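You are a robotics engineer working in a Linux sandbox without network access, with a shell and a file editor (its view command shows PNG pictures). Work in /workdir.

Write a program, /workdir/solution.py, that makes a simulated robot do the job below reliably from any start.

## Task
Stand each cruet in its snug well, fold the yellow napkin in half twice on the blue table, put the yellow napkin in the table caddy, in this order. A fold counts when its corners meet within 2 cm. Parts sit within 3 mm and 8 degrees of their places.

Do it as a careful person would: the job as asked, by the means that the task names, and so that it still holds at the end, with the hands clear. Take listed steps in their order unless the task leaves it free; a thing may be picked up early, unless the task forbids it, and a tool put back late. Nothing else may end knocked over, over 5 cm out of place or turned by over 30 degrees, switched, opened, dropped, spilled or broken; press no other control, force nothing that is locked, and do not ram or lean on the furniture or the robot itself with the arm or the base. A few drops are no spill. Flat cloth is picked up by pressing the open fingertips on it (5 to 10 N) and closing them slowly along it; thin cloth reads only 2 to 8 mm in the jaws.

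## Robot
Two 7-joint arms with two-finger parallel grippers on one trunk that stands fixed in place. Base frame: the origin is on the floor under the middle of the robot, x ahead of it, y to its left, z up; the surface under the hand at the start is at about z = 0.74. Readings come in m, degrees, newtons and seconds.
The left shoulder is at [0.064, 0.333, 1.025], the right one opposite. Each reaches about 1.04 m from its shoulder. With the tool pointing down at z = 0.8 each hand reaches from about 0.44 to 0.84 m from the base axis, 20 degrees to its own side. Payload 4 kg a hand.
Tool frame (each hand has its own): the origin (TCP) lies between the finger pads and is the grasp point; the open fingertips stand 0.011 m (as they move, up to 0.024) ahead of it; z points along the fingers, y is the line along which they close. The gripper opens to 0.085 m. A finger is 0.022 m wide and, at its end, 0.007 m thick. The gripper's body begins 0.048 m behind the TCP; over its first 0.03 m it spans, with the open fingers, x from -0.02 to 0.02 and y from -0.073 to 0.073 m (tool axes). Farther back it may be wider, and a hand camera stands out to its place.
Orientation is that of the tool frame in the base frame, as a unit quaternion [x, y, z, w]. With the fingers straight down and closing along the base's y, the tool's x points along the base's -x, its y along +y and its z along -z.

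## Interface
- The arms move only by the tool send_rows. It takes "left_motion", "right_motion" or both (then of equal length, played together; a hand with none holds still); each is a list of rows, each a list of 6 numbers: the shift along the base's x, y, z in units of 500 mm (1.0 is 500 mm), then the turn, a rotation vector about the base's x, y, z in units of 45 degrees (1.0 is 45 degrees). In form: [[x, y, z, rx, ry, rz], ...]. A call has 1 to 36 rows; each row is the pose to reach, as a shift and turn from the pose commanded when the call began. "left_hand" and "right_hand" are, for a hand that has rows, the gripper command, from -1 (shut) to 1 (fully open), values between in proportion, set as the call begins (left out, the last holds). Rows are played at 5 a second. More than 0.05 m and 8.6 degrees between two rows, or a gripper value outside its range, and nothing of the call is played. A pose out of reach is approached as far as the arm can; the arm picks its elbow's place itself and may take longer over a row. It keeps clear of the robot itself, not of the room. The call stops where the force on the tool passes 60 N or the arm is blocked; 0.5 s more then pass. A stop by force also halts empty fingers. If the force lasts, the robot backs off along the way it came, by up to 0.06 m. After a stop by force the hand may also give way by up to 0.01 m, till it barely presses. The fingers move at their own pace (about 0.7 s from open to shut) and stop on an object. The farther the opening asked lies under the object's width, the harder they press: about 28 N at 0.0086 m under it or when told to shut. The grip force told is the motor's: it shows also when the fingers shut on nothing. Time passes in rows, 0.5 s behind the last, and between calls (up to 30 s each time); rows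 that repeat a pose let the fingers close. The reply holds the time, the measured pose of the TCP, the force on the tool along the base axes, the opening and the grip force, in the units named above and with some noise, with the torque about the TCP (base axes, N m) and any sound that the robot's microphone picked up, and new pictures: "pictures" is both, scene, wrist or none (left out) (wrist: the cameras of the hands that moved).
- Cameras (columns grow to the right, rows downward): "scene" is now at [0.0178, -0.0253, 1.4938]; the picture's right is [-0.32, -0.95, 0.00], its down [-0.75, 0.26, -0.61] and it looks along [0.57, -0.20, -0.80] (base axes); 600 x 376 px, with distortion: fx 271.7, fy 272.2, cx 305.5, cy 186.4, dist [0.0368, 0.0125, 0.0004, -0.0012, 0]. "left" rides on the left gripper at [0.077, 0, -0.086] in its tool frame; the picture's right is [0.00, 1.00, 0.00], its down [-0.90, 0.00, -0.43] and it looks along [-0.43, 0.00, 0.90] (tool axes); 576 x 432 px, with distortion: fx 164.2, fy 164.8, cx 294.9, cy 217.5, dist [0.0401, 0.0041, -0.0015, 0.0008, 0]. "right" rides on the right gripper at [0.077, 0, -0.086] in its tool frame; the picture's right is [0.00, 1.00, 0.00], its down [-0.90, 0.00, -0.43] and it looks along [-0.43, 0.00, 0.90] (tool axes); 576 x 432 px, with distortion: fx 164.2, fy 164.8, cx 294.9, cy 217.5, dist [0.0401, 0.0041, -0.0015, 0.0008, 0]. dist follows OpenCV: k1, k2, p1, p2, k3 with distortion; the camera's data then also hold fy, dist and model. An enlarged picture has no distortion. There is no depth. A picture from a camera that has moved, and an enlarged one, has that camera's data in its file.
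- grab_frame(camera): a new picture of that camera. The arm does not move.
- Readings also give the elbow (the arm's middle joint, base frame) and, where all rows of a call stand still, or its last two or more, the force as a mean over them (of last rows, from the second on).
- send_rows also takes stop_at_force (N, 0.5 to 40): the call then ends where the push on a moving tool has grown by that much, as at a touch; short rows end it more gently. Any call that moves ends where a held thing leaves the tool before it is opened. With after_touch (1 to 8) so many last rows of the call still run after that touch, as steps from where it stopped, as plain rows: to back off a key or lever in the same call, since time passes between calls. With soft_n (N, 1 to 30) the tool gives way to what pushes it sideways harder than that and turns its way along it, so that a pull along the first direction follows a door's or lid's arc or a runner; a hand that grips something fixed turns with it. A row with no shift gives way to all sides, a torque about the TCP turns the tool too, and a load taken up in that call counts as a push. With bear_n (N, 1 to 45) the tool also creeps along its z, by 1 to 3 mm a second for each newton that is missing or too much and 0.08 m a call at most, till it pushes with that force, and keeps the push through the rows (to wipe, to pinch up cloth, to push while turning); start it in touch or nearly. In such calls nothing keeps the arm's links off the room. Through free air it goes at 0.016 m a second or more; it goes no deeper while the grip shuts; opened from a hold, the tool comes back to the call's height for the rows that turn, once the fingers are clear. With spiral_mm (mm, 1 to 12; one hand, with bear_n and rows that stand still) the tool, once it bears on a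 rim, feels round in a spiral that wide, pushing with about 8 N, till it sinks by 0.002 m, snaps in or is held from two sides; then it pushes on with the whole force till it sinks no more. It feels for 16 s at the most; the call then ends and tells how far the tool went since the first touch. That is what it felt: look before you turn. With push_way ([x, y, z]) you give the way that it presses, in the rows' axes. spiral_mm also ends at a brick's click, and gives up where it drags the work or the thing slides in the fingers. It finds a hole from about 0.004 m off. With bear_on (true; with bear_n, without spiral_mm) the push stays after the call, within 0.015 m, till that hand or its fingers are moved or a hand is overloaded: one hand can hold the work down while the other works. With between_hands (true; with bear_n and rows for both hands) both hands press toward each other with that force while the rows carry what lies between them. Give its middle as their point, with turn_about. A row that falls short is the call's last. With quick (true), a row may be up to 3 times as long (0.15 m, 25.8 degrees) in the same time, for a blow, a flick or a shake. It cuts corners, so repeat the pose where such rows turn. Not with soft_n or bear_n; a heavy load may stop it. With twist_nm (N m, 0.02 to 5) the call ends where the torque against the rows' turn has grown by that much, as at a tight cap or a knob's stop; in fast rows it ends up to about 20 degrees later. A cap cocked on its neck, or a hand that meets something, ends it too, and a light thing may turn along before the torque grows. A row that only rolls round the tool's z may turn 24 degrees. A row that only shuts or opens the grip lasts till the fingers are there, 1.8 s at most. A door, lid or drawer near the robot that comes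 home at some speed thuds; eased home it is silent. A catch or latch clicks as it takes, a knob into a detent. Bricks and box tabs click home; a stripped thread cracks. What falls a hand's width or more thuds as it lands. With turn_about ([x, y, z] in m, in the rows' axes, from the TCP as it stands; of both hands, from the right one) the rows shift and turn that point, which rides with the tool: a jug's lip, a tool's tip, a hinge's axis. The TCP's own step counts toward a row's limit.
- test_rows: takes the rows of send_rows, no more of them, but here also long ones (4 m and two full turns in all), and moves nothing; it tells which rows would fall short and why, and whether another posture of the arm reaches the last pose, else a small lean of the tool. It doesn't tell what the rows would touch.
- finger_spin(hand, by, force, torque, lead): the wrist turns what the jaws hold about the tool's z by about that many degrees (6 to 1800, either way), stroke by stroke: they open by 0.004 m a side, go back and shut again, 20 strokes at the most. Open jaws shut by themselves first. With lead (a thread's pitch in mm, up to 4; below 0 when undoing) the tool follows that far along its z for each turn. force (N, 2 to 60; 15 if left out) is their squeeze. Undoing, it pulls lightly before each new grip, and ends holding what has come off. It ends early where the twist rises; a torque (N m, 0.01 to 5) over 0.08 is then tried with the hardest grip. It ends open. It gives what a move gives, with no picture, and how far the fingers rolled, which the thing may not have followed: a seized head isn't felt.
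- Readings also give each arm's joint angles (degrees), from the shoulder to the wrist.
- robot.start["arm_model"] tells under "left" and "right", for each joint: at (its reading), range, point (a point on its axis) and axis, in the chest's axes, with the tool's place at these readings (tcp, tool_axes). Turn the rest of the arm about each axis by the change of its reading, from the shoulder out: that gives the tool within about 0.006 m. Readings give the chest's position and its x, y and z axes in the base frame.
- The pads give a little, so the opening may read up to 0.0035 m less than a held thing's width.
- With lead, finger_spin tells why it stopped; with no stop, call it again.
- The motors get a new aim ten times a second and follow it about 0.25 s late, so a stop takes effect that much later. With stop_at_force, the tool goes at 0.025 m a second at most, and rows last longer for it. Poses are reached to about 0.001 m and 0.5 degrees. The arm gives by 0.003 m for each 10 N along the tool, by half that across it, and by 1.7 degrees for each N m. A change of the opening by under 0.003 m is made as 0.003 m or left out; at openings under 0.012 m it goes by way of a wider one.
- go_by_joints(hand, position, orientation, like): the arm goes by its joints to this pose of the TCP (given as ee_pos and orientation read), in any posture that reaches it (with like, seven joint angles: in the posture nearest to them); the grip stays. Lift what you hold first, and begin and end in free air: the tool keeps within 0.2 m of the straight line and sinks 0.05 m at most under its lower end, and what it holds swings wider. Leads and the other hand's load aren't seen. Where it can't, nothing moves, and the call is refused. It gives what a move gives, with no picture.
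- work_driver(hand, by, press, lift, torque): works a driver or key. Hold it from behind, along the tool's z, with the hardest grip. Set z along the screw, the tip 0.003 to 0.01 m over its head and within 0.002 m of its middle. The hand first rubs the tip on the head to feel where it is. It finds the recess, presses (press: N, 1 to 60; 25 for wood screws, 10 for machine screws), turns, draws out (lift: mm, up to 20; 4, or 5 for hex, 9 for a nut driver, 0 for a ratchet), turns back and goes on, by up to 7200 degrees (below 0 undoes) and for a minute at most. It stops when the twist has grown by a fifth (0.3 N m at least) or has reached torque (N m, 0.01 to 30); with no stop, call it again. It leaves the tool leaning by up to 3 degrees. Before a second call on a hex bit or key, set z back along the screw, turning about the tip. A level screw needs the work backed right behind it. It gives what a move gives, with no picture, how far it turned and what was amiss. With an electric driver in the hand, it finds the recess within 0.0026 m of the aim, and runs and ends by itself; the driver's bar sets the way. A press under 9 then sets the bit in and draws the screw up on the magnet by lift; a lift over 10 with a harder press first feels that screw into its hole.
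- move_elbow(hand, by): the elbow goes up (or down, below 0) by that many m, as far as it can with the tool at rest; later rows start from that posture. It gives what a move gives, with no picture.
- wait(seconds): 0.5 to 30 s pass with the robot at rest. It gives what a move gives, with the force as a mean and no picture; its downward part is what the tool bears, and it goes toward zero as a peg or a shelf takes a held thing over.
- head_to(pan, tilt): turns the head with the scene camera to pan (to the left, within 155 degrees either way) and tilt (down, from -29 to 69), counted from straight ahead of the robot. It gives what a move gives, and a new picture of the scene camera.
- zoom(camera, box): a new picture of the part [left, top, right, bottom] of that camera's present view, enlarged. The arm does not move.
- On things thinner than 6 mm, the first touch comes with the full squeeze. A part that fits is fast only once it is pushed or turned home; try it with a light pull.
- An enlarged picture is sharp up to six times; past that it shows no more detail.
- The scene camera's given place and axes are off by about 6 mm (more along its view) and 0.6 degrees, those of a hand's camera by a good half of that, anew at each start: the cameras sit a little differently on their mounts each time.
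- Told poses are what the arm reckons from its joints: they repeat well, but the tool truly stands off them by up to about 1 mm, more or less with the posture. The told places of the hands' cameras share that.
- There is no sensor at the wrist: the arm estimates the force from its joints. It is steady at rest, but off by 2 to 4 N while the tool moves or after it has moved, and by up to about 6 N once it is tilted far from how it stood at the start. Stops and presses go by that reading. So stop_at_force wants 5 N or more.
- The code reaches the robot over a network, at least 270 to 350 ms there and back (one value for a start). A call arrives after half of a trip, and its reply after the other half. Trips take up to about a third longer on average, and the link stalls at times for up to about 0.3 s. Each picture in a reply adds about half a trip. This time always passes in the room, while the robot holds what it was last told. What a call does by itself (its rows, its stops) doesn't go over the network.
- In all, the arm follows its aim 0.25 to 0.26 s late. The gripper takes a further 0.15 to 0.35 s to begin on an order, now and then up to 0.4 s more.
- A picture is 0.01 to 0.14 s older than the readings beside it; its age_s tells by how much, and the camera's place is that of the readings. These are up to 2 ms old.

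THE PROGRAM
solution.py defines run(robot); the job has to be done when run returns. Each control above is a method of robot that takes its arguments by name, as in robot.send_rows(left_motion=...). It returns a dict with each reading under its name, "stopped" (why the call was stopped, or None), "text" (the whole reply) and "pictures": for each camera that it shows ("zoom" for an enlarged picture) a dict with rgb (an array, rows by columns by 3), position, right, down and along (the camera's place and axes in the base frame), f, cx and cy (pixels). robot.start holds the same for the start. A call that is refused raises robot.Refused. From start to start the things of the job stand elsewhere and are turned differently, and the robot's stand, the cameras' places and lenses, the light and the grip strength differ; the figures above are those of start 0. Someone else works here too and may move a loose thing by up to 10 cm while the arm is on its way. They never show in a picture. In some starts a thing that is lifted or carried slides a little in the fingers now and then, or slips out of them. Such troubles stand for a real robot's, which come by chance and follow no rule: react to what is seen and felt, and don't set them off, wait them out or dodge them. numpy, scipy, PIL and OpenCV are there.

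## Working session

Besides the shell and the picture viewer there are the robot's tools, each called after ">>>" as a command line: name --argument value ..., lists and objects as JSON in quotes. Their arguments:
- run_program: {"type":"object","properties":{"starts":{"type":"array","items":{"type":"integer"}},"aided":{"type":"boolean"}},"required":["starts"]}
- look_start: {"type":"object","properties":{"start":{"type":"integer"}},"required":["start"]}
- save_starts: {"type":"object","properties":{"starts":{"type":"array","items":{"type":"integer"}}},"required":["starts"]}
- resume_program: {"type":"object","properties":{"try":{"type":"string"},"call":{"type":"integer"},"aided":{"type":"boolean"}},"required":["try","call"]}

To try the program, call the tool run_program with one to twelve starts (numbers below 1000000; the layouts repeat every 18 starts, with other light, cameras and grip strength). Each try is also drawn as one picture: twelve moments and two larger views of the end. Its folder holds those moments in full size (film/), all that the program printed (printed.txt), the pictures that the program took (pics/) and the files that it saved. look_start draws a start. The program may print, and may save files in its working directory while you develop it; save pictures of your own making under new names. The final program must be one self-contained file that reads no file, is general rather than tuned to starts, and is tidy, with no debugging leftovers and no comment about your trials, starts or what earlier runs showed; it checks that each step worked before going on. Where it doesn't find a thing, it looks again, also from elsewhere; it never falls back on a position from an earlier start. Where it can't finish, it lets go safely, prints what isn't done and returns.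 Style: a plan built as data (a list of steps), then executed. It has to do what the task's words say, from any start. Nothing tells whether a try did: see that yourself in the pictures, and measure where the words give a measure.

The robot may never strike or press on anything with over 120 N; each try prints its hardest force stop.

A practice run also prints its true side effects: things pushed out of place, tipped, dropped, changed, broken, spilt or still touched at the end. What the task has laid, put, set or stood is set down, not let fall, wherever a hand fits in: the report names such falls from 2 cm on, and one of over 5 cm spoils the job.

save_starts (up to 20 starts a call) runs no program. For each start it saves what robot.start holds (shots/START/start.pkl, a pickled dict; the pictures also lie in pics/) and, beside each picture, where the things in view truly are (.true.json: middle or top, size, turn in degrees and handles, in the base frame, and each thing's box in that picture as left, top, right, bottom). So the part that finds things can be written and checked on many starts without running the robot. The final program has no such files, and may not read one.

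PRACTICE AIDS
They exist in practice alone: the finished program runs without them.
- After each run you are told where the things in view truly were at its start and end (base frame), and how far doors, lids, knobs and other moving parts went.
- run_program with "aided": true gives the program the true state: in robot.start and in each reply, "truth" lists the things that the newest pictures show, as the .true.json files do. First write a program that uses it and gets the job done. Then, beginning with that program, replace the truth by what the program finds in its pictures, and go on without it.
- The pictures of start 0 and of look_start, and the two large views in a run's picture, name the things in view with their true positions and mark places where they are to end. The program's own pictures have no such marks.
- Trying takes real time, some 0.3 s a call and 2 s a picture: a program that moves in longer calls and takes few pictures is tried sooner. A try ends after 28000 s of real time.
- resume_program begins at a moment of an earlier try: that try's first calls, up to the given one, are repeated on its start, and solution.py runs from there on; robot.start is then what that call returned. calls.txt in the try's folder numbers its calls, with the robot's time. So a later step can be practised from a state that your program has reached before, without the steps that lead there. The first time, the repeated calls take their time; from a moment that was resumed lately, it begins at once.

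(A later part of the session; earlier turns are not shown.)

>>> run_program --starts '[7,13,16,29,31,3,4,8,15,1,219,224]' --aided true

```text
start 7: the program ran to its end; ended at 501 s after 113 calls; force stops 0; side effects: none; picture: runs/034_start7/film.png
truly, at the start (base frame, m): table caddy middle [0.701, 0.062, 0.753], turned 9.0 degrees; oil cruet middle [0.535, -0.587, 0.798], turned -52.0 degrees; vinegar cruet middle [0.732, -0.665, 0.793], turned -170.0 degrees; mustard cruet middle [0.628, -0.57, 0.776], turned -90.0 degrees; salt cruet middle [0.659, -0.635, 0.782], turned -91.0 degrees; pepper cruet middle [0.611, -0.626, 0.779], turned -79.0 degrees; herb cruet middle [0.493, -0.709, 0.77], turned -156.0 degrees; yellow napkin middle [0.609, -0.348, 0.749], its own corners [[0.731, -0.193, 0.741], [0.584, -0.205, 0.741], [0.474, -0.503, 0.741], [0.644, -0.484, 0.741]], 47% lying open; blue table top [0.813, -0.26, 0.74], turned -90.0 degrees; table caddy top [0.706, 0.028, 0.747], turned 9.0 degrees; cork tray middle [0.628, -0.61, 0.747], turned -90.0 degrees
truly, at the end (base frame, m): table caddy middle [0.701, 0.062, 0.753], turned 9.0 degrees; oil cruet middle [0.535, -0.587, 0.798], turned -52.0 degrees; vinegar cruet middle [0.732, -0.665, 0.793], turned -170.0 degrees; mustard cruet middle [0.628, -0.57, 0.776], turned -90.0 degrees; salt cruet middle [0.659, -0.635, 0.782], turned -91.0 degrees; pepper cruet middle [0.611, -0.626, 0.779], turned -79.0 degrees; herb cruet middle [0.493, -0.709, 0.77], turned -156.0 degrees; yellow napkin middle [0.609, -0.348, 0.749], its own corners [[0.731, -0.193, 0.741], [0.584, -0.205, 0.741], [0.474, -0.503, 0.741], [0.644, -0.484, 0.741]], 47% lying open; blue table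 top [0.813, -0.26, 0.74], turned -90.0 degrees; table caddy top [0.706, 0.028, 0.747], turned 9.0 degrees; blue t-shirt middle [1.069, 0.116, 0.773], its own corners (two of the hem, then the upper outer ends) [[1.004, 0.114, 0.741], [1.058, 0.11, 0.741], [1.105, 0.018, 0.741], [1.016, 0.189, 0.741]], the middle of its top edge [1.136, 0.104, 0.742], 18% lying open
truly, parts that move: radio tuning knob turns from 0 (shut) to 270 (open) degrees: 0 at the start, 0 to 0 on the way, 0 at the end
find the cruets: not found: herb
find the cruets: not found: herb
Not done: find the cruets; stand cruet 1 of 6 in its well; stand cruet 2 of 6 in its well; stand cruet 3 of 6 in its well; stand cruet 4 of 6 in its well; stand cruet 5 of 6 in its well; stand cruet 6 of 6 in its well; find the napkin; fold the napkin in half; check the first fold; turn the folded napkin; fold the napkin in half again; check the second fold; put the napkin in the caddy; check the napkin in the caddy; take the hands away

start 13: the program ran to its end; ended at 529 s after 127 calls; force stops 0; side effects: none; picture: runs/034_start13/film.png
truly, at the start (base frame, m): table caddy middle [0.68, 0.06, 0.753], turned -176.0 degrees; oil cruet middle [0.71, -0.559, 0.798], turned 120.0 degrees; vinegar cruet middle [0.723, -0.652, 0.793], turned -74.0 degrees; mustard cruet middle [0.645, -0.597, 0.776], turned 153.0 degrees; salt cruet middle [0.618, -0.677, 0.782], turned 63.0 degrees; pepper cruet middle [0.539, -0.689, 0.779], turned -7.0 degrees; herb cruet middle [0.536, -0.56, 0.77], turned -141.0 degrees; yellow napkin middle [0.666, -0.368, 0.749], its own corners [[0.773, -0.203, 0.741], [0.632, -0.226, 0.741], [0.539, -0.53, 0.741], [0.71, -0.503, 0.741]], 47% lying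 open; blue table top [0.813, -0.26, 0.74], turned -90.0 degrees; table caddy top [0.677, 0.094, 0.747], turned -176.0 degrees; cork tray middle [0.635, -0.635, 0.747], turned -74.0 degrees
truly, at the end (base frame, m): table caddy middle [0.68, 0.06, 0.753], turned -176.0 degrees; oil cruet middle [0.71, -0.559, 0.798], turned 120.0 degrees; vinegar cruet middle [0.723, -0.652, 0.793], turned -74.0 degrees; mustard cruet middle [0.645, -0.597, 0.776], turned 153.0 degrees; salt cruet middle [0.618, -0.677, 0.782], turned 63.0 degrees; herb cruet middle [0.536, -0.56, 0.77], turned -141.0 degrees; yellow napkin middle [0.666, -0.368, 0.749], its own corners [[0.773, -0.203, 0.741], [0.632, -0.226, 0.741], [0.539, -0.53, 0.741], [0.71, -0.503, 0.741]], 47% lying open; blue table top [0.813, -0.26, 0.74], turned -90.0 degrees; table caddy top [0.677, 0.094, 0.747], turned -176.0 degrees; blue t-shirt middle [1.069, 0.116, 0.773], its own corners (two of the hem, then the upper outer ends) [[1.004, 0.114, 0.741], [1.058, 0.11, 0.741], [1.105, 0.018, 0.741], [1.016, 0.189, 0.741]], the middle of its top edge [1.136, 0.104, 0.742], 18% lying open
truly, parts that move: radio tuning knob turns from 0 (shut) to 270 (open) degrees: 0 at the start, 0 to 0 on the way, 0 at the end
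find the caddy and its wells: the views of the wells do not agree
find the cruets: not found: herb
find the cruets: not found: herb
Not done: find the cruets; stand cruet 1 of 6 in its well; stand cruet 2 of 6 in its well; stand cruet 3 of 6 in its well; stand cruet 4 of 6 in its well; stand cruet 5 of 6 in its well; stand cruet 6 of 6 in its well; find the napkin; fold the napkin in half; check the first fold; turn the folded napkin; fold the napkin in half again; check the second fold; put the napkin in the caddy; check the napkin in the caddy; take the hands away

start 16: the program ran to its end; ended at 465 s after 113 calls; force stops 0; side effects: none; picture: runs/034_start16/film.png
truly, at the start (base frame, m): table caddy middle [0.675, 0.058, 0.753], turned -94.0 degrees; oil cruet middle [0.682, -0.556, 0.798], turned 163.0 degrees; vinegar cruet middle [0.507, -0.625, 0.793], turned -167.0 degrees; mustard cruet middle [0.629, -0.635, 0.776], turned 45.0 degrees; salt cruet middle [0.711, -0.656, 0.782], turned -11.0 degrees; pepper cruet middle [0.553, -0.599, 0.779], turned -161.0 degrees; herb cruet middle [0.586, -0.686, 0.776], turned 111.0 degrees; yellow napkin middle [0.643, -0.352, 0.749], its own corners [[0.76, -0.193, 0.741], [0.619, -0.207, 0.741], [0.507, -0.505, 0.741], [0.681, -0.489, 0.741]], 48% lying open; blue table top [0.813, -0.26, 0.74], turned -90.0 degrees; table caddy top [0.642, 0.061, 0.747], turned -94.0 degrees; cork tray middle [0.624, -0.639, 0.747], turned -68.0 degrees
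truly, at the end (base frame, m): table caddy middle [0.675, 0.058, 0.753], turned -94.0 degrees; oil cruet middle [0.682, -0.556, 0.798], turned 163.0 degrees; vinegar cruet middle [0.507, -0.625, 0.793], turned -167.0 degrees; mustard cruet middle [0.629, -0.635, 0.776], turned 45.0 degrees; salt cruet middle [0.711, -0.656, 0.782], turned -11.0 degrees; pepper cruet middle [0.553, -0.599, 0.779], turned -161.0 degrees; herb cruet middle [0.586, -0.686, 0.776], turned 111.0 degrees; yellow napkin middle [0.643, -0.352, 0.749], its own corners [[0.76, -0.193, 0.741], [0.619, -0.207, 0.741], [0.507, -0.505, 0.741], [0.681, -0.489, 0.741]], 48% lying open; blue table top [0.813, -0.26, 0.74], turned -90.0 degrees; table caddy top [0.642, 0.061, 0.747], turned -94.0 degrees; blue t-shirt middle [1.069, 0.116, 0.773], its own corners (two of the hem, then the upper outer ends) [[1.004, 0.114, 0.741], [1.058, 0.11, 0.741], [1.105, 0.018, 0.741], [1.016, 0.189, 0.741]], the middle of its top edge [1.136, 0.105, 0.742], 18% lying open
truly, parts that move: radio tuning knob turns from 0 (shut) to 270 (open) degrees: 0 at the start, 0 to 0 on the way, 0 at the end
find the cruets: not found: herb
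find the cruets: not found: herb
Not done: find the cruets; stand cruet 1 of 6 in its well; stand cruet 2 of 6 in its well; stand cruet 3 of 6 in its well; stand cruet 4 of 6 in its well; stand cruet 5 of 6 in its well; stand cruet 6 of 6 in its well; find the napkin; fold the napkin in half; check the first fold; turn the folded napkin; fold the napkin in half again; check the second fold; put the napkin in the caddy; check the napkin in the caddy; take the hands away

start 29: the program ran to its end; ended at 478 s after 109 calls; force stops 0; side effects: none; picture: runs/034_start29/film.png
truly, at the start (base frame, m): table caddy middle [0.618, -0.042, 0.753], turned -177.0 degrees; oil cruet middle [0.68, -0.695, 0.798], turned -93.0 degrees; vinegar cruet middle [0.658, -0.792, 0.793], turned -32.0 degrees; mustard cruet middle [0.575, -0.707, 0.776], turned 85.0 degrees; salt cruet middle [0.574, -0.759, 0.782], turned 64.0 degrees; pepper cruet middle [0.499, -0.668, 0.779], turned -146.0 degrees; herb cruet middle [0.481, -0.79, 0.776], turned 4.0 degrees; yellow napkin middle [0.602, -0.414, 0.749], its own corners [[0.707, -0.247, 0.741], [0.564, -0.273, 0.741], [0.477, -0.578, 0.741], [0.649, -0.547, 0.741]], 47% lying open; blue table top [0.763, -0.36, 0.74], turned -90.0 degrees; table caddy top [0.617, -0.009, 0.747], turned -177.0 degrees; cork tray middle [0.598, -0.73, 0.747], turned -93.0 degrees
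truly, at the end (base frame, m): table caddy middle [0.618, -0.042, 0.753], turned -177.0 degrees; oil cruet middle [0.68, -0.695, 0.798], turned -93.0 degrees; vinegar cruet middle [0.658, -0.792, 0.793], turned -32.0 degrees; mustard cruet middle [0.575, -0.707, 0.776], turned 85.0 degrees; salt cruet middle [0.574, -0.759, 0.782], turned 64.0 degrees; pepper cruet middle [0.499, -0.668, 0.779], turned -146.0 degrees; yellow napkin middle [0.602, -0.414, 0.749], its own corners [[0.707, -0.247, 0.741], [0.564, -0.273, 0.741], [0.477, -0.578, 0.741], [0.649, -0.547, 0.741]], 47% lying open; blue table top [0.763, -0.36, 0.74], turned -90.0 degrees; table caddy top [0.617, -0.009, 0.747], turned -177.0 degrees; blue t-shirt middle [1.019, 0.016, 0.773], its own corners (two of the hem, then the upper outer ends) [[0.954, 0.014, 0.741], [1.008, 0.01, 0.741], [1.055, -0.082, 0.741], [0.966, 0.089, 0.741]], the middle of its top edge [1.086, 0.004, 0.742], 18% lying open
truly, parts that move: radio tuning knob turns from 0 (shut) to 270 (open) degrees: 0 at the start, 0 to 0 on the way, 0 at the end
find the cruets: not found: herb
find the cruets: not found: herb
Not done: find the cruets; stand cruet 1 of 6 in its well; stand cruet 2 of 6 in its well; stand cruet 3 of 6 in its well; stand cruet 4 of 6 in its well; stand cruet 5 of 6 in its well; stand cruet 6 of 6 in its well; find the napkin; fold the napkin in half; check the first fold; turn the folded napkin; fold the napkin in half again; check the second fold; put the napkin in the caddy; check the napkin in the caddy; take the hands away

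start 31: the program ran to its end; ended at 474 s after 111 calls; force stops 0; side effects: none; picture: runs/034_start31/film.png
truly, at the start (base frame, m): table caddy middle [0.68, 0.06, 0.753], turned -176.0 degrees; oil cruet middle [0.71, -0.559, 0.798], turned 120.0 degrees; vinegar cruet middle [0.723, -0.652, 0.793], turned -74.0 degrees; mustard cruet middle [0.645, -0.597, 0.776], turned 153.0 degrees; salt cruet middle [0.618, -0.677, 0.782], turned 63.0 degrees; pepper cruet middle [0.539, -0.689, 0.779], turned -7.0 degrees; herb cruet middle [0.536, -0.56, 0.77], turned -141.0 degrees; yellow napkin middle [0.666, -0.368, 0.749], its own corners [[0.773, -0.203, 0.741], [0.632, -0.226, 0.741], [0.539, -0.53, 0.741], [0.71, -0.503, 0.741]], 47% lying open; blue table top [0.813, -0.26, 0.74], turned -90.0 degrees; table caddy top [0.677, 0.094, 0.747], turned -176.0 degrees
truly, at the end (base frame, m): table caddy middle [0.68, 0.06, 0.753], turned -176.0 degrees; oil cruet middle [0.71, -0.559, 0.798], turned 120.0 degrees; vinegar cruet middle [0.723, -0.652, 0.793], turned -74.0 degrees; mustard cruet middle [0.645, -0.597, 0.776], turned 153.0 degrees; salt cruet middle [0.618, -0.677, 0.782], turned 63.0 degrees; herb cruet middle [0.536, -0.56, 0.77], turned -141.0 degrees; yellow napkin middle [0.666, -0.368, 0.749], its own corners [[0.773, -0.203, 0.741], [0.632, -0.226, 0.741], [0.539, -0.53, 0.741], [0.71, -0.503, 0.741]], 47% lying open; blue table top [0.813, -0.26, 0.74], turned -90.0 degrees; table caddy top [0.677, 0.094, 0.747], turned -176.0 degrees; blue t-shirt middle [1.069, 0.116, 0.773], its own corners (two of the hem, then the upper outer ends) [[1.004, 0.114, 0.741], [1.058, 0.11, 0.741], [1.105, 0.018, 0.741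], [1.016, 0.189, 0.741]], the middle of its top edge [1.136, 0.104, 0.742], 18% lying open
truly, parts that move: radio tuning knob turns from 0 (shut) to 270 (open) degrees: 0 at the start, 0 to 0 on the way, 0 at the end
find the cruets: not found: herb
find the cruets: not found: herb
Not done: find the cruets; stand cruet 1 of 6 in its well; stand cruet 2 of 6 in its well; stand cruet 3 of 6 in its well; stand cruet 4 of 6 in its well; stand cruet 5 of 6 in its well; stand cruet 6 of 6 in its well; find the napkin; fold the napkin in half; check the first fold; turn the folded napkin; fold the napkin in half again; check the second fold; put the napkin in the caddy; check the napkin in the caddy; take the hands away

start 3: the program ran to its end; ended at 475 s after 111 calls; force stops 0; side effects: none; picture: runs/034_start3/film.png
truly, at the start (base frame, m): table caddy middle [0.658, -0.036, 0.753], turned 12.0 degrees; oil cruet middle [0.679, -0.676, 0.798], turned -97.0 degrees; vinegar cruet middle [0.659, -0.766, 0.793], turned -76.0 degrees; mustard cruet middle [0.6, -0.666, 0.776], turned -97.0 degrees; salt cruet middle [0.505, -0.65, 0.782], turned -77.0 degrees; pepper cruet middle [0.628, -0.609, 0.773], turned 49.0 degrees; herb cruet middle [0.511, -0.736, 0.776], turned -97.0 degrees; yellow napkin middle [0.602, -0.414, 0.749], its own corners [[0.707, -0.247, 0.741], [0.564, -0.273, 0.741], [0.477, -0.578, 0.741], [0.649, -0.547, 0.741]], 47% lying open; blue table top [0.763, -0.36, 0.74], turned -90.0 degrees; table caddy top [0.665, -0.068, 0.747], turned 12.0 degrees; cork tray middle [0.595, -0.706, 0.747], turned -97.0 degrees
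truly, at the end (base frame, m): table caddy middle [0.658, -0.036, 0.753], turned 12.0 degrees; oil cruet middle [0.679, -0.676, 0.798], turned -97.0 degrees; vinegar cruet middle [0.659, -0.766, 0.793], turned -76.0 degrees; mustard cruet middle [0.6, -0.666, 0.776], turned -97.0 degrees; salt cruet middle [0.505, -0.65, 0.782], turned -77.0 degrees; pepper cruet middle [0.628, -0.609, 0.773], turned 49.0 degrees; yellow napkin middle [0.602, -0.414, 0.749], its own corners [[0.707, -0.247, 0.741], [0.564, -0.273, 0.741], [0.477, -0.578, 0.741], [0.649, -0.547, 0.741]], 47% lying open; blue table top [0.763, -0.36, 0.74], turned -90.0 degrees; table caddy top [0.665, -0.068, 0.747], turned 12.0 degrees; blue t-shirt middle [1.019, 0.016, 0.773], its own corners (two of the hem, then the upper outer ends) [[0.954, 0.014, 0.741], [1.008, 0.01, 0.741], [1.055, -0.082, 0.741], [0.966, 0.089, 0.741]], the middle of its top edge [1.086, 0.004, 0.742], 18% lying open
truly, parts that move: radio tuning knob turns from 0 (shut) to 270 (open) degrees: 0 at the start, 0 to 0 on the way, 0 at the end; radio volume knob turns from 0 (shut) to 270 (open) degrees: 0 at the start, 0 to 0 on the way, 0 at the end
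find the cruets: not found: herb
find the cruets: not found: herb
Not done: find the cruets; stand cruet 1 of 6 in its well; stand cruet 2 of 6 in its well; stand cruet 3 of 6 in its well; stand cruet 4 of 6 in its well; stand cruet 5 of 6 in its well; stand cruet 6 of 6 in its well; find the napkin; fold the napkin in half; check the first fold; turn the folded napkin; fold the napkin in half again; check the second fold; put the napkin in the caddy; check the napkin in the caddy; take the hands away

start 4: the program ran to its end; ended at 1130 s after 434 calls; force stops 0; side effects: none; picture: runs/034_start4/film.png
truly, at the start (base frame, m): table caddy middle [0.666, 0.079, 0.753], turned -94.0 degrees; oil cruet middle [0.708, -0.57, 0.798], turned -90.0 degrees; vinegar cruet middle [0.616, -0.654, 0.793], turned -71.0 degrees; mustard cruet middle [0.601, -0.578, 0.776], turned 17.0 degrees; salt cruet middle [0.775, -0.702, 0.776], turned -100.0 degrees; pepper cruet middle [0.7, -0.647, 0.779], turned -110.0 degrees; herb cruet middle [0.506, -0.512, 0.77], turned 63.0 degrees; yellow napkin middle [0.591, -0.334, 0.749], its own corners [[0.703, -0.172, 0.741], [0.56, -0.191, 0.741], [0.459, -0.492, 0.741], [0.631, -0.468, 0.741]], 47% lying open; blue table top [0.813, -0.26, 0.74], turned -90.0 degrees; table caddy top [0.633, 0.081, 0.747], turned -94.0 degrees; cork tray middle [0.628, -0.61, 0.747], turned -90.0 degrees
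truly, at the end (base frame, m): table caddy middle [0.666, 0.079, 0.753], turned -94.0 degrees; oil cruet middle [0.789, 0.188, 0.799], turned -19.0 degrees; vinegar cruet middle [0.784, 0.13, 0.794], turned 35.0 degrees; mustard cruet middle [0.782, 0.077, 0.777], turned 127.0 degrees; salt cruet middle [0.778, 0.029, 0.783], turned 10.0 degrees; pepper cruet middle [0.775, -0.011, 0.78], turned -20.0 degrees; herb cruet middle [0.506, -0.512, 0.77], turned 63.0 degrees; yellow napkin middle [0.625, 0.088, 0.757], its own corners [[0.567, 0.162, 0.748], [0.562, 0.155, 0.748], [0.558, 0.17, 0.765], [0.564, 0.15, 0.757]], 25% lying open; blue table top [0.813, -0.26, 0.74], turned -90.0 degrees; table caddy top [0.633, 0.081, 0.747], turned -94.0 degrees
truly, parts that move: radio tuning knob turns from 0 (shut) to 270 (open) degrees: 0 at the start, 0 to 0 on the way, 0 at the end; radio volume knob turns from 0 (shut) to 270 (open) degrees: 0 at the start, 0 to 0 on the way, 0 at the end; right buffet top drawer slides from 0 (shut) to 290 (open) mm: 0 at the start, 0 to 0 on the way, 0 at the end
stand cruet 2 of 6 in its well: the pepper cruet has shifted in the fingers
stand cruet 4 of 6 in its well: the mustard cruet has shifted in the fingers
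stand cruet 5 of 6 in its well: the vinegar cruet is no longer where it was
fold [355, 170] c1-c0 [3, -3, 1] c2-c3 [-9, 0, 0]
fold [188, 182] c1-c0 [3, -10, -1] c2-c3 [-7, 21, 3] c3-c0 [3, -15, 1] spread 22
put the napkin in the caddy: the caddy does not stay in its place
put the napkin in the caddy: the caddy does not stay in its place
fold [176, 170] c1-c0 [-5, -7, 0] c2-c3 [-6, 20, 8] c3-c0 [-3, -12, 9] spread 23
Done: the cruets stand in their wells and the folded napkin lies in the caddy.

start 8: the program ran to its end; ended at 465 s after 120 calls; force stops 0; side effects: none; picture: runs/034_start8/film.png
truly, at the start (base frame, m): table caddy middle [0.663, 0.056, 0.753], turned -89.0 degrees; oil cruet middle [0.712, -0.573, 0.798], turned -18.0 degrees; vinegar cruet middle [0.655, -0.641, 0.793], turned -103.0 degrees; mustard cruet middle [0.616, -0.579, 0.776], turned 133.0 degrees; salt cruet middle [0.51, -0.562, 0.782], turned -61.0 degrees; pepper cruet middle [0.521, -0.606, 0.779], turned -160.0 degrees; herb cruet middle [0.562, -0.647, 0.776], turned -74.0 degrees; yellow napkin middle [0.64, -0.369, 0.753], its own corners [[0.714, -0.186, 0.741], [0.578, -0.238, 0.741], [0.584, -0.543, 0.747], [0.73, -0.485, 0.755]], 43% lying open; blue table top [0.813, -0.26, 0.74], turned -90.0 degrees; table caddy top [0.629, 0.055, 0.747], turned -89.0 degrees; cork tray middle [0.628, -0.587, 0.747], turned -74.0 degrees
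truly, at the end (base frame, m): table caddy middle [0.663, 0.056, 0.753], turned -89.0 degrees; oil cruet middle [0.712, -0.573, 0.798], turned -18.0 degrees; vinegar cruet middle [0.655, -0.641, 0.793], turned -103.0 degrees; mustard cruet middle [0.616, -0.579, 0.776], turned 133.0 degrees; salt cruet middle [0.51, -0.562, 0.782], turned -61.0 degrees; pepper cruet middle [0.521, -0.606, 0.779], turned -160.0 degrees; herb cruet middle [0.562, -0.647, 0.776], turned -74.0 degrees; yellow napkin middle [0.64, -0.369, 0.753], its own corners [[0.714, -0.186, 0.741], [0.578, -0.238, 0.741], [0.584, -0.543, 0.747], [0.73, -0.485, 0.755]], 43% lying open; blue table top [0.813, -0.26, 0.74], turned -90.0 degrees; table caddy top [0.629, 0.055, 0.747], turned -89.0 degrees; blue t-shirt middle [1.069, 0.116, 0.773], its own corners (two of the hem, then the upper outer ends) [[1.004, 0.114, 0.741], [1.058, 0.11, 0.741], [1.105, 0.018, 0.741], [1.016, 0.189, 0.741]], the middle of its top edge [1.136, 0.104, 0.742], 18% lying open
truly, parts that move: radio tuning knob turns from 0 (shut) to 270 (open) degrees: 0 at the start, 0 to 0 on the way, 0 at the end
find the cruets: not found: herb
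stand cruet 1 of 6 in its well: there is no room for the hand at the fallen herb cruet
stand cruet 1 of 6 in its well: there is no room for the hand at the fallen herb cruet
stand cruet 1 of 6 in its well: there is no room for the hand at the fallen herb cruet
stand cruet 1 of 6 in its well: there is no room for the hand at the fallen herb cruet
stand cruet 1 of 6 in its well: there is no room for the hand at the fallen herb cruet
stand cruet 1 of 6 in its well: there is no room for the hand at the fallen herb cruet
stand cruet 1 of 6 in its well: there is no room for the hand at the fallen herb cruet
stand cruet 1 of 6 in its well: there is no room for the hand at the fallen herb cruet
Not done: stand cruet 1 of 6 in its well; stand cruet 2 of 6 in its well; stand cruet 3 of 6 in its well; stand cruet 4 of 6 in its well; stand cruet 5 of 6 in its well; stand cruet 6 of 6 in its well; find the napkin; fold the napkin in half; check the first fold; turn the folded napkin; fold the napkin in half again; check the second fold; put the napkin in the caddy; check the napkin in the caddy; take the hands away

start 15: the program ran to its end; ended at 460 s after 111 calls; force stops 0; side effects: none; picture: runs/034_start15/film.png
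truly, at the start (base frame, m): table caddy middle [0.616, 0.08, 0.753], turned 82.0 degrees; oil cruet middle [0.708, -0.57, 0.798], turned -90.0 degrees; vinegar cruet middle [0.723, -0.654, 0.793], turned -103.0 degrees; mustard cruet middle [0.628, -0.57, 0.776], turned -90.0 degrees; salt cruet middle [0.628, -0.65, 0.782], turned -90.0 degrees; pepper cruet middle [0.582, -0.668, 0.779], turned -164.0 degrees; herb cruet middle [0.729, -0.512, 0.77], turned -23.0 degrees; yellow napkin middle [0.652, -0.314, 0.749], its own corners [[0.757, -0.147, 0.741], [0.615, -0.173, 0.741], [0.527, -0.478, 0.741], [0.7, -0.447, 0.741]], 47% lying open; blue table top [0.813, -0.26, 0.74], turned -90.0 degrees; table caddy top [0.649, 0.075, 0.747], turned 82.0 degrees; cork tray middle [0.628, -0.61, 0.747], turned -90.0 degrees
truly, at the end (base frame, m): table caddy middle [0.616, 0.08, 0.753], turned 82.0 degrees; oil cruet middle [0.708, -0.57, 0.798], turned -90.0 degrees; vinegar cruet middle [0.723, -0.654, 0.793], turned -103.0 degrees; mustard cruet middle [0.628, -0.57, 0.776], turned -90.0 degrees; salt cruet middle [0.628, -0.65, 0.782], turned -90.0 degrees; pepper cruet middle [0.582, -0.668, 0.779], turned -164.0 degrees; herb cruet middle [0.729, -0.512, 0.77], turned -23.0 degrees; yellow napkin middle [0.652, -0.314, 0.749], its own corners [[0.757, -0.147, 0.741], [0.615, -0.173, 0.741], [0.527, -0.478, 0.741], [0.7, -0.447, 0.741]], 47% lying open; blue table top [0.813, -0.26, 0.74], turned -90.0 degrees; table caddy top [0.649, 0.075, 0.747], turned 82.0 degrees
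truly, parts that move: radio tuning knob turns from 0 (shut) to 270 (open) degrees: 0 at the start, 0 to 0 on the way, 0 at the end
find the cruets: not found: herb
find the cruets: not found: herb
Not done: find the cruets; stand cruet 1 of 6 in its well; stand cruet 2 of 6 in its well; stand cruet 3 of 6 in its well; stand cruet 4 of 6 in its well; stand cruet 5 of 6 in its well; stand cruet 6 of 6 in its well; find the napkin; fold the napkin in half; check the first fold; turn the folded napkin; fold the napkin in half again; check the second fold; put the napkin in the caddy; check the napkin in the caddy; take the hands away

start 1: the program ran to its end; ended at 511 s after 120 calls; force stops 0; side effects: none; picture: runs/034_start1/film.png
truly, at the start (base frame, m): table caddy middle [0.687, 0.049, 0.753], turned 0.0 degrees; oil cruet middle [0.696, -0.572, 0.798], turned -94.0 degrees; vinegar cruet middle [0.69, -0.652, 0.793], turned -94.0 degrees; mustard cruet middle [0.616, -0.566, 0.776], turned -94.0 degrees; salt cruet middle [0.643, -0.622, 0.782], turned -2.0 degrees; pepper cruet middle [0.538, -0.601, 0.779], turned -118.0 degrees; herb cruet middle [0.567, -0.671, 0.776], turned 74.0 degrees; yellow napkin middle [0.655, -0.335, 0.749], its own corners [[0.786, -0.189, 0.741], [0.643, -0.189, 0.741], [0.507, -0.478, 0.741], [0.68, -0.474, 0.741]], 47% lying open; blue table top [0.813, -0.26, 0.74], turned -90.0 degrees; table caddy top [0.687, 0.015, 0.747], turned 0.0 degrees; cork tray middle [0.613, -0.606, 0.747], turned -94.0 degrees
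truly, at the end (base frame, m): table caddy middle [0.687, 0.049, 0.753], turned 0.0 degrees; oil cruet middle [0.696, -0.572, 0.798], turned -94.0 degrees; vinegar cruet middle [0.69, -0.652, 0.793], turned -94.0 degrees; mustard cruet middle [0.616, -0.566, 0.776], turned -94.0 degrees; salt cruet middle [0.643, -0.622, 0.782], turned -2.0 degrees; pepper cruet middle [0.538, -0.601, 0.779], turned -118.0 degrees; herb cruet middle [0.567, -0.671, 0.776], turned 74.0 degrees; yellow napkin middle [0.655, -0.335, 0.749], its own corners [[0.786, -0.189, 0.741], [0.643, -0.189, 0.741], [0.507, -0.478, 0.741], [0.68, -0.474, 0.741]], 47% lying open; blue table top [0.813, -0.26, 0.74], turned -90.0 degrees; table caddy top [0.687, 0.015, 0.747], turned 0.0 degrees; blue t-shirt middle [1.069, 0.116, 0.773], its own corners (two of the hem, then the upper outer ends) [[1.004, 0.114, 0.741], [1.058, 0.11, 0.741], [1.105, 0.018, 0.741], [1.016, 0.189, 0.741]], the middle of its top edge [1.136, 0.105, 0.742], 18% lying open; coffee jug middle [0.927, 0.4, 0.975], turned 0.0 degrees
truly, parts that move: radio tuning knob turns from 0 (shut) to 270 (open) degrees: 0 at the start, 0 to 0 on the way, 0 at the end
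find the cruets: not found: herb
stand cruet 1 of 6 in its well: there is no room for the hand at the fallen pepper cruet
stand cruet 1 of 6 in its well: there is no room for the hand at the fallen pepper cruet
stand cruet 1 of 6 in its well: there is no room for the hand at the fallen pepper cruet
stand cruet 1 of 6 in its well: there is no room for the hand at the fallen pepper cruet
stand cruet 1 of 6 in its well: there is no room for the hand at the fallen pepper cruet
stand cruet 1 of 6 in its well: there is no room for the hand at the fallen pepper cruet
stand cruet 1 of 6 in its well: there is no room for the hand at the fallen pepper cruet
stand cruet 1 of 6 in its well: there is no room for the hand at the fallen pepper cruet
Not done: stand cruet 1 of 6 in its well; stand cruet 2 of 6 in its well; stand cruet 3 of 6 in its well; stand cruet 4 of 6 in its well; stand cruet 5 of 6 in its well; stand cruet 6 of 6 in its well; find the napkin; fold the napkin in half; check the first fold; turn the folded napkin; fold the napkin in half again; check the second fold; put the napkin in the caddy; check the napkin in the caddy; take the hands away

start 219: the program ran to its end; ended at 490 s after 111 calls; force stops 0; side effects: none; picture: runs/034_start219/film.png
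truly, at the start (base frame, m): table caddy middle [0.658, -0.036, 0.753], turned 12.0 degrees; oil cruet middle [0.679, -0.676, 0.798], turned -97.0 degrees; vinegar cruet middle [0.659, -0.766, 0.793], turned -76.0 degrees; mustard cruet middle [0.6, -0.666, 0.776], turned -97.0 degrees; salt cruet middle [0.505, -0.65, 0.782], turned -77.0 degrees; pepper cruet middle [0.628, -0.609, 0.773], turned 49.0 degrees; herb cruet middle [0.511, -0.736, 0.776], turned -97.0 degrees; yellow napkin middle [0.602, -0.414, 0.749], its own corners [[0.707, -0.247, 0.741], [0.564, -0.273, 0.741], [0.477, -0.578, 0.741], [0.649, -0.547, 0.741]], 47% lying open; blue table top [0.763, -0.36, 0.74], turned -90.0 degrees; table caddy top [0.665, -0.068, 0.747], turned 12.0 degrees; cork tray middle [0.595, -0.706, 0.747], turned -97.0 degrees
truly, at the end (base frame, m): table caddy middle [0.658, -0.036, 0.753], turned 12.0 degrees; oil cruet middle [0.679, -0.676, 0.798], turned -97.0 degrees; vinegar cruet middle [0.659, -0.766, 0.793], turned -76.0 degrees; mustard cruet middle [0.6, -0.666, 0.776], turned -97.0 degrees; salt cruet middle [0.505, -0.65, 0.782], turned -77.0 degrees; pepper cruet middle [0.628, -0.609, 0.773], turned 49.0 degrees; yellow napkin middle [0.602, -0.414, 0.749], its own corners [[0.707, -0.247, 0.741], [0.564, -0.273, 0.741], [0.477, -0.578, 0.741], [0.649, -0.547, 0.741]], 47% lying open; blue table top [0.763, -0.36, 0.74], turned -90.0 degrees; table caddy top [0.665, -0.068, 0.747], turned 12.0 degrees; blue t-shirt middle [1.019, 0.016, 0.773], its own corners (two of the hem, then the upper outer ends) [[0.954, 0.014, 0.741], [1.008, 0.01, 0.741], [1.055, -0.082, 0.741], [0.966, 0.089, 0.741]], the middle of its top edge [1.086, 0.004,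 0.742], 18% lying open
truly, parts that move: radio tuning knob turns from 0 (shut) to 270 (open) degrees: 0 at the start, 0 to 0 on the way, 0 at the end
find the cruets: not found: herb
find the cruets: not found: herb
Not done: find the cruets; stand cruet 1 of 6 in its well; stand cruet 2 of 6 in its well; stand cruet 3 of 6 in its well; stand cruet 4 of 6 in its well; stand cruet 5 of 6 in its well; stand cruet 6 of 6 in its well; find the napkin; fold the napkin in half; check the first fold; turn the folded napkin; fold the napkin in half again; check the second fold; put the napkin in the caddy; check the napkin in the caddy; take the hands away

start 224: the program ran to its end; ended at 271 s after 75 calls; force stops 0; side effects: none; picture: runs/034_start224/film.png
truly, at the start (base frame, m): table caddy middle [0.663, 0.056, 0.753], turned -89.0 degrees; oil cruet middle [0.712, -0.573, 0.798], turned -18.0 degrees; vinegar cruet middle [0.655, -0.641, 0.793], turned -103.0 degrees; mustard cruet middle [0.616, -0.579, 0.776], turned 133.0 degrees; salt cruet middle [0.51, -0.562, 0.782], turned -61.0 degrees; pepper cruet middle [0.521, -0.606, 0.779], turned -160.0 degrees; herb cruet middle [0.562, -0.647, 0.776], turned -74.0 degrees; yellow napkin middle [0.64, -0.369, 0.753], its own corners [[0.714, -0.186, 0.741], [0.578, -0.238, 0.741], [0.584, -0.543, 0.747], [0.73, -0.485, 0.755]], 43% lying open; blue table top [0.813, -0.26, 0.74], turned -90.0 degrees; table caddy top [0.629, 0.055, 0.747], turned -89.0 degrees; cork tray middle [0.628, -0.587, 0.747], turned -74.0 degrees
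truly, at the end (base frame, m): table caddy middle [0.663, 0.056, 0.753], turned -89.0 degrees; oil cruet middle [0.712, -0.573, 0.798], turned -18.0 degrees; vinegar cruet middle [0.655, -0.641, 0.793], turned -103.0 degrees; mustard cruet middle [0.616, -0.579, 0.776], turned 133.0 degrees; salt cruet middle [0.51, -0.562, 0.782], turned -61.0 degrees; pepper cruet middle [0.521, -0.606, 0.779], turned -160.0 degrees; herb cruet middle [0.562, -0.647, 0.776], turned -74.0 degrees; yellow napkin middle [0.64, -0.369, 0.753], its own corners [[0.714, -0.186, 0.741], [0.578, -0.238, 0.741], [0.584, -0.543, 0.747], [0.73, -0.485, 0.755]], 43% lying open; blue table top [0.813, -0.26, 0.74], turned -90.0 degrees; table caddy top [0.629, 0.055, 0.747], turned -89.0 degrees; blue t-shirt middle [1.069, 0.116, 0.773], its own corners (two of the hem, then the upper outer ends) [[1.004, 0.114, 0.741], [1.058, 0.11, 0.741], [1.105, 0.018, 0.741], [1.016, 0.189, 0.741]], the middle of its top edge [1.136, 0.104, 0.742], 18% lying open
truly, parts that move: radio tuning knob turns from 0 (shut) to 270 (open) degrees: 0 at the start, 0 to 0 on the way, 0 at the end
stand cruet 1 of 6 in its well: there is no room for the hand at the fallen herb cruet
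stand cruet 1 of 6 in its well: there is no room for the hand at the fallen herb cruet
stand cruet 1 of 6 in its well: there is no room for the hand at the fallen herb cruet
stand cruet 1 of 6 in its well: there is no room for the hand at the fallen herb cruet
stand cruet 1 of 6 in its well: there is no room for the hand at the fallen herb cruet
stand cruet 1 of 6 in its well: there is no room for the hand at the fallen herb cruet
stand cruet 1 of 6 in its well: there is no room for the hand at the fallen herb cruet
stand cruet 1 of 6 in its well: there is no room for the hand at the fallen herb cruet
Not done: stand cruet 1 of 6 in its well; stand cruet 2 of 6 in its well; stand cruet 3 of 6 in its well; stand cruet 4 of 6 in its well; stand cruet 5 of 6 in its well; stand cruet 6 of 6 in its well; find the napkin; fold the napkin in half; check the first fold; turn the folded napkin; fold the napkin in half again; check the second fold; put the napkin in the caddy; check the napkin in the caddy; take the hands away
```

```bash
cd /workdir; grep -H "^match" runs/034*/log.txt | grep -v "err \[ *-\?[0-4]\.[0-9]* \+-\?[0-4]\.[0-9]* \+-\?[0-4]\.[0-9]*\]" | grep " False" | sed 's/runs.034_//; s/.log.txt//; s/Stance//; s/array//g' | cut -c1-200 | head -60; grep "^R" runs/034_start4/log.txt | cut -c1-220 | head -90
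```

```text
start1:match pepper 0.82 (foot=([0.753 , 0.1556, 0.7494]), axis=([-0.7394,  0.6652,  0.1042])) False err [190.6 778.5 -26.2]
start1:match pepper 0.78 (foot=([0.6558, 0.1328, 0.7658]), axis=([ 0.6193,  0.7638, -0.182 ])) False err [138.2 759.  -19.2]
start1:match herb 0.74 (foot=([0.7416, 0.3022, 0.7457]), axis=([-0.,  0.,  1.])) False err [174.6 973.2  -0.3]
start219:match mustard 1.13 (foot=([ 0.6003, -0.666 ,  0.746 ]), axis=([0., 0., 1.])) False err [ 0.3 -0.   0. ]
start219:match herb 0.75 (foot=([0.6897, 0.2044, 0.7457]), axis=([-0.0001,  0.    ,  1.    ])) False err [178.7 940.4  -0.3]
start219:match herb 0.75 (foot=([0.6898, 0.2051, 0.7458]), axis=([-0.,  0.,  1.])) False err [178.8 941.2  -0.2]
start224:match mustard 0.97 (foot=([ 0.6174, -0.5776,  0.746 ]), axis=([0.0001, 0.    , 1.    ])) False err [1.4 1.4 0. ]
start224:match herb 0.83 (foot=([ 0.7492, -0.035 ,  0.7645]), axis=([ 0.7315, -0.6727, -0.1114])) False err [209.2 591.9 -14.8]
start224:match herb 0.79 (foot=([0.7395, 0.303 , 0.7458]), axis=([-0.    ,  0.0001,  1.    ])) False err [177.5 950.   -0.2]
start29:match pepper 0.85 (foot=([ 0.4998, -0.6691,  0.746 ]), axis=([0.0001, 0.0001, 1.    ])) False err [ 0.8 -1.1 -0. ]
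start3:match herb 0.71 (foot=([0.6875, 0.2034, 0.7457]), axis=([-0., -0.,  1.])) False err [176.5 939.4  -0.3]
start3:match herb 0.7 (foot=([0.6875, 0.203 , 0.746 ]), axis=([-0.,  0.,  1.])) False err [176.5 939.    0. ]
start31:match mustard 1.15 (foot=([ 0.6463, -0.5965,  0.746 ]), axis=([-0.0001, -0.0002,  1.    ])) False err [1.2 0.5 0. ]
start31:match herb 0.71 (foot=([0.7404, 0.3033, 0.7458]), axis=([-0.0001,  0.    ,  1.    ])) False err [204.4 863.3   5.8]
start31:match herb 0.71 (foot=([0.7403, 0.3028, 0.7456]), axis=([-0.0001,  0.    ,  1.    ])) False err [204.3 862.8   5.6]
start4:match oil 1.15 (foot=([ 0.7074, -0.5689,  0.7465]), axis=([-0.0003, -0.0001,  1.    ])) False err [-0.6  1.1  1. ]
start4:match herb 0.69 (foot=([ 0.7719, -0.0479,  0.7459]), axis=([-0.    ,  0.0001,  1.    ])) False err [265.9 464.1   5.9]
start4:match herb 0.68 (foot=([0.7364, 0.3031, 0.7458]), axis=([-0.0001,  0.0001,  1.    ])) False err [230.4 815.1   5.8]
start7:match salt 0.88 (foot=([ 0.6602, -0.6341,  0.746 ]), axis=([-0.0002, -0.0001,  1.    ])) False err [1.2 0.9 0. ]
start7:match pepper 0.8 (foot=([0.752 , 0.1792, 0.7458]), axis=([-0.8124,  0.577 ,  0.0844])) False err [114.2 824.3 -30.5]
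start7:match herb 0.71 (foot=([0.7395, 0.3044, 0.746 ]), axis=([0.    , 0.0001, 1.    ])) False err [ 246.5 1013.4    6. ]
start7:match herb 0.7 (foot=([0.7397, 0.3047, 0.746 ]), axis=([0.    , 0.0001, 1.    ])) False err [ 246.7 1013.7    6. ]
start8:match herb 0.83 (foot=([ 0.7476, -0.0348,  0.7704]), axis=([ 0.7262, -0.6607, -0.1903])) False err [207.4 592.4 -11.3]
R slide pepper [-1.3  5.  -0.2] -3.7 0.97 0.89 true [-0.8  2.3 -0.7] tilt 0
R FAIL stand cruet 2 of 6 in its well the pepper cruet has shifted in the fingers
R choice pepper held room [48] at [584, 4, 796] yaw 33 tilt 30 lean 0 stands at 30 {'name': 'pepper cruet', 'centre': [0.773, -0.01, 0.83], 'size': [0.026, 0.026, 0.066], 'yaw': -15.0, 'tilt': 0, 'foot_top_z': [0.797, 0.
R slide pepper [2.2 2.9 0.6] -2.6 0.91 0.88 true [0.3 1.8 0.1] tilt 0
R slide salt [-1.8  0.4  0.3] 0.0 0.91 0.84 true [-0.5  2.5 -1. ] tilt 0
R slide mustard [-1.5  1.5  4.1] -1.9 0.95 0.66 true [-0.   2.3  0.4] tilt 0
R FAIL stand cruet 4 of 6 in its well the mustard cruet has shifted in the fingers
R choice mustard held room [39] at [584, 22, 795] yaw 34 tilt 46 lean 0 stands at 46 {'name': 'mustard cruet', 'centre': [0.78, 0.079, 0.827], 'size': [0.036, 0.036, 0.06], 'yaw': 120.0, 'tilt': 0, 'foot_top_z': [0.797, 
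R slide mustard [ 0.6  3.2 -0.3] -3.1 0.92 0.91 true [0.5 1.5 0.9] tilt 1
R FAIL stand cruet 5 of 6 in its well the vinegar cruet is no longer where it was
R slide vinegar [-0.8  0.4  0.7] 0.3 0.92 0.89 true [0.2 2.1 1.4] tilt 0
R slide oil [-0.1  0.9  0.4] -0.1 0.96 0.99 true [2.2 2.6 1. ] tilt 0
R lane Edge(x=np.float64(0.4390311015513255), y=np.float64(-0.009756279276846936), yaw=np.float64(0.13632524525719036)) -0.49882815065162345 -0.06482815065162306 -0.2698281506516231
R spread -0.4 [[117, -184], [20, -482]] true [[263, -163, 1], [120, -182, 1], [19, -482, 1], [191, -459, 1]]
R tips right 0.21
R spread 3.8 [[92, -99], [-11, -409]] true [[275, -159, 1], [92, -103, 1], [-13, -383, -68], [178, -455, 1]]
R tips left 0.184
R tips right 0.386
R spread -2.9 [[19, -99], [-7, -429]] true [[279, -152, 1], [19, -104, 1], [-9, -417, -67], [181, -451, 1]]
R stretch [42, -126] [190, -424] [333, 393]
R tips left 0.243
R tips right 0.302
R spread -5.7 [[24, -115], [32, -445]] true [[283, -138, 1], [28, -124, 1], [30, -448, 1], [299, -451, 1]]
R tips left 0.23
R tips right 0.388
R spread -5.3 [[-15, -102], [-14, -436]] true [[296, -141, 1], [-12, -111, 0], [-17, -438, 0], [256, -442, 1]]
R bare 0
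R taken [0.0017, 0.0017] [[-15, -102], [-14, -436]] true [[297, -141, 1], [-6, -113, 15], [-9, -435, 19], [256, -442, 1]]
R hold [0.0017, 0.0017]
R hold [0.0017, 0.0017]
R hang [[-9, -109, 37], [-50, -112, 371], [-51, -436, 377], [-28, -436, 44]]
R hold [0.0017, 0.0017]
R lower [[19, -99], [17, -426]] true [[20, -102, 1], [244, -112, 145], [241, -438, 150], [20, -432, 1]]
R hold [0.0017, 0.0017]
R laid [[8, -100, 1], [15, -104, 20], [24, -428, 25], [26, -432, 1]]
R fold [355, 170] c1-c0 [3, -3, 1] c2-c3 [-9, 0, 0]
R edge [[16, -210], [10, -338]] [[16, -190], [7, -358]] true [[349, -179, 1], [346, -183, 2], [18, -190, 1], [19, -199, 1]]
R edge [[-15, -203], [-21, -330]] [[-15, -183], [-26, -350]] true [[318, -166, 1], [315, -170, 2], [-16, -184, -1], [-14, -193, -5]]
R bare 0
R taken [0.002, 0.002] [[-15, -183], [-26, -350]] true [[318, -165, 1], [315, -169, 2], [-10, -186, 25], [-5, -206, 13]]
R hold [0.002, 0.002]
R hold [0.002, 0.002]
R hang [[-37, -176, 44], [-16, -184, 46], [-45, -189, 378], [-46, -209, 367]]
R hold [0.002, 0.002]
R lower [[44, -171], [51, -344]] true [[49, -174, 2], [52, -185, 1], [246, -189, 154], [249, -209, 143]]
R hold [0.002, 0.002]
R laid [[42, -177, 1], [45, -187, 1], [45, -171, 28], [48, -191, 17]]
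R fold [188, 182] c1-c0 [3, -10, -1] c2-c3 [-7, 21, 3] c3-c0 [3, -15, 1] spread 22
R edge [[34, -188], [29, -317]] [[34, -168], [27, -337]] true [[41, -177, 2], [44, -187, 1], [37, -171, 6], [44, -192, 3]]
R edge [[-26, -127], [-23, -249]] [[-27, -107], [-27, -269]] true [[-19, -116, -2], [-15, -126, -2], [-23, -110, 3], [-14, -131, 0]]
R bare 0
R taken [0.0036] [[-27, -107], [-27, -269]] true [[-11, -118, 22], [-7, -128, 17], [-16, -109, 28], [-7, -134, 18]]
R hold [0.0036]
R hold [0.0036]
R hold [0.0036]
R caddy [-0.006  0.01  -4.5  ] 0.81
R option (-4, 0, 0, 20, 0.12, 0)
R hold [0.0036]
R caddy [ 0.032 -0.006  1.5  ] 0.47
R hold [0.0036]
R caddy [-0.03   0.004 -1.5  ] 0.95
R hold [0.0036]
R caddy [-0.002  0.002  0.   ] 0.96
R option (-4, 0, 0, 20, 0.12, 0)
R hold [0.0036]
R caddy [ 0.03  -0.006  1.5  ] 0.47
R hold [0.0036]
R caddy [-0.028  0.006 -1.5  ] 0.96
R option (-4, 0, 0, 20, 0.12, 0)
R hold [0.0036]
R caddy [ 0.032 -0.006  1.5  ] 0.47
R FAIL put the napkin in the caddy the caddy does not stay in its place
R edge [[35, -122], [24, -249]] [[37, -102], [22, -269]] true [[38, -113, 2], [41, -122, 1], [39, -105, 4], [45, -129, 3]]
R edge [[-24, -118], [-21, -246]] [[-26, -98], [-23, -266]] true [[-22, -108, -5], [-18, -116, -5], [-23, -100, 2], [-14, -123, -1]]
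R bare 0
R taken [0.0036] [[-26, -98], [-23, -266]] true [[-14, -107, 24], [-8, -127, 17], [-18, -101, 28], [-10, -123, 19]]
R hold [0.0036]
R hold [0.0036]
R hold [0.0036]
R caddy [ 0.008 -0.008  1.5  ] 1.0
R option (-4, 0, 0, 20, 0.12, 0)
R hold [0.0036]
R caddy [ 0.034 -0.006  0.   ] 0.5
R hold [0.0036]
R caddy [-0.034  0.006  0.   ] 0.96
R hold [0.0036]
R caddy [-0.002  0.     0.   ] 0.94
R option (-4, 0, 0, 20, 0.12, 0)
R hold [0.0036]
R caddy [ 0.036 -0.004  0.   ] 0.5
```

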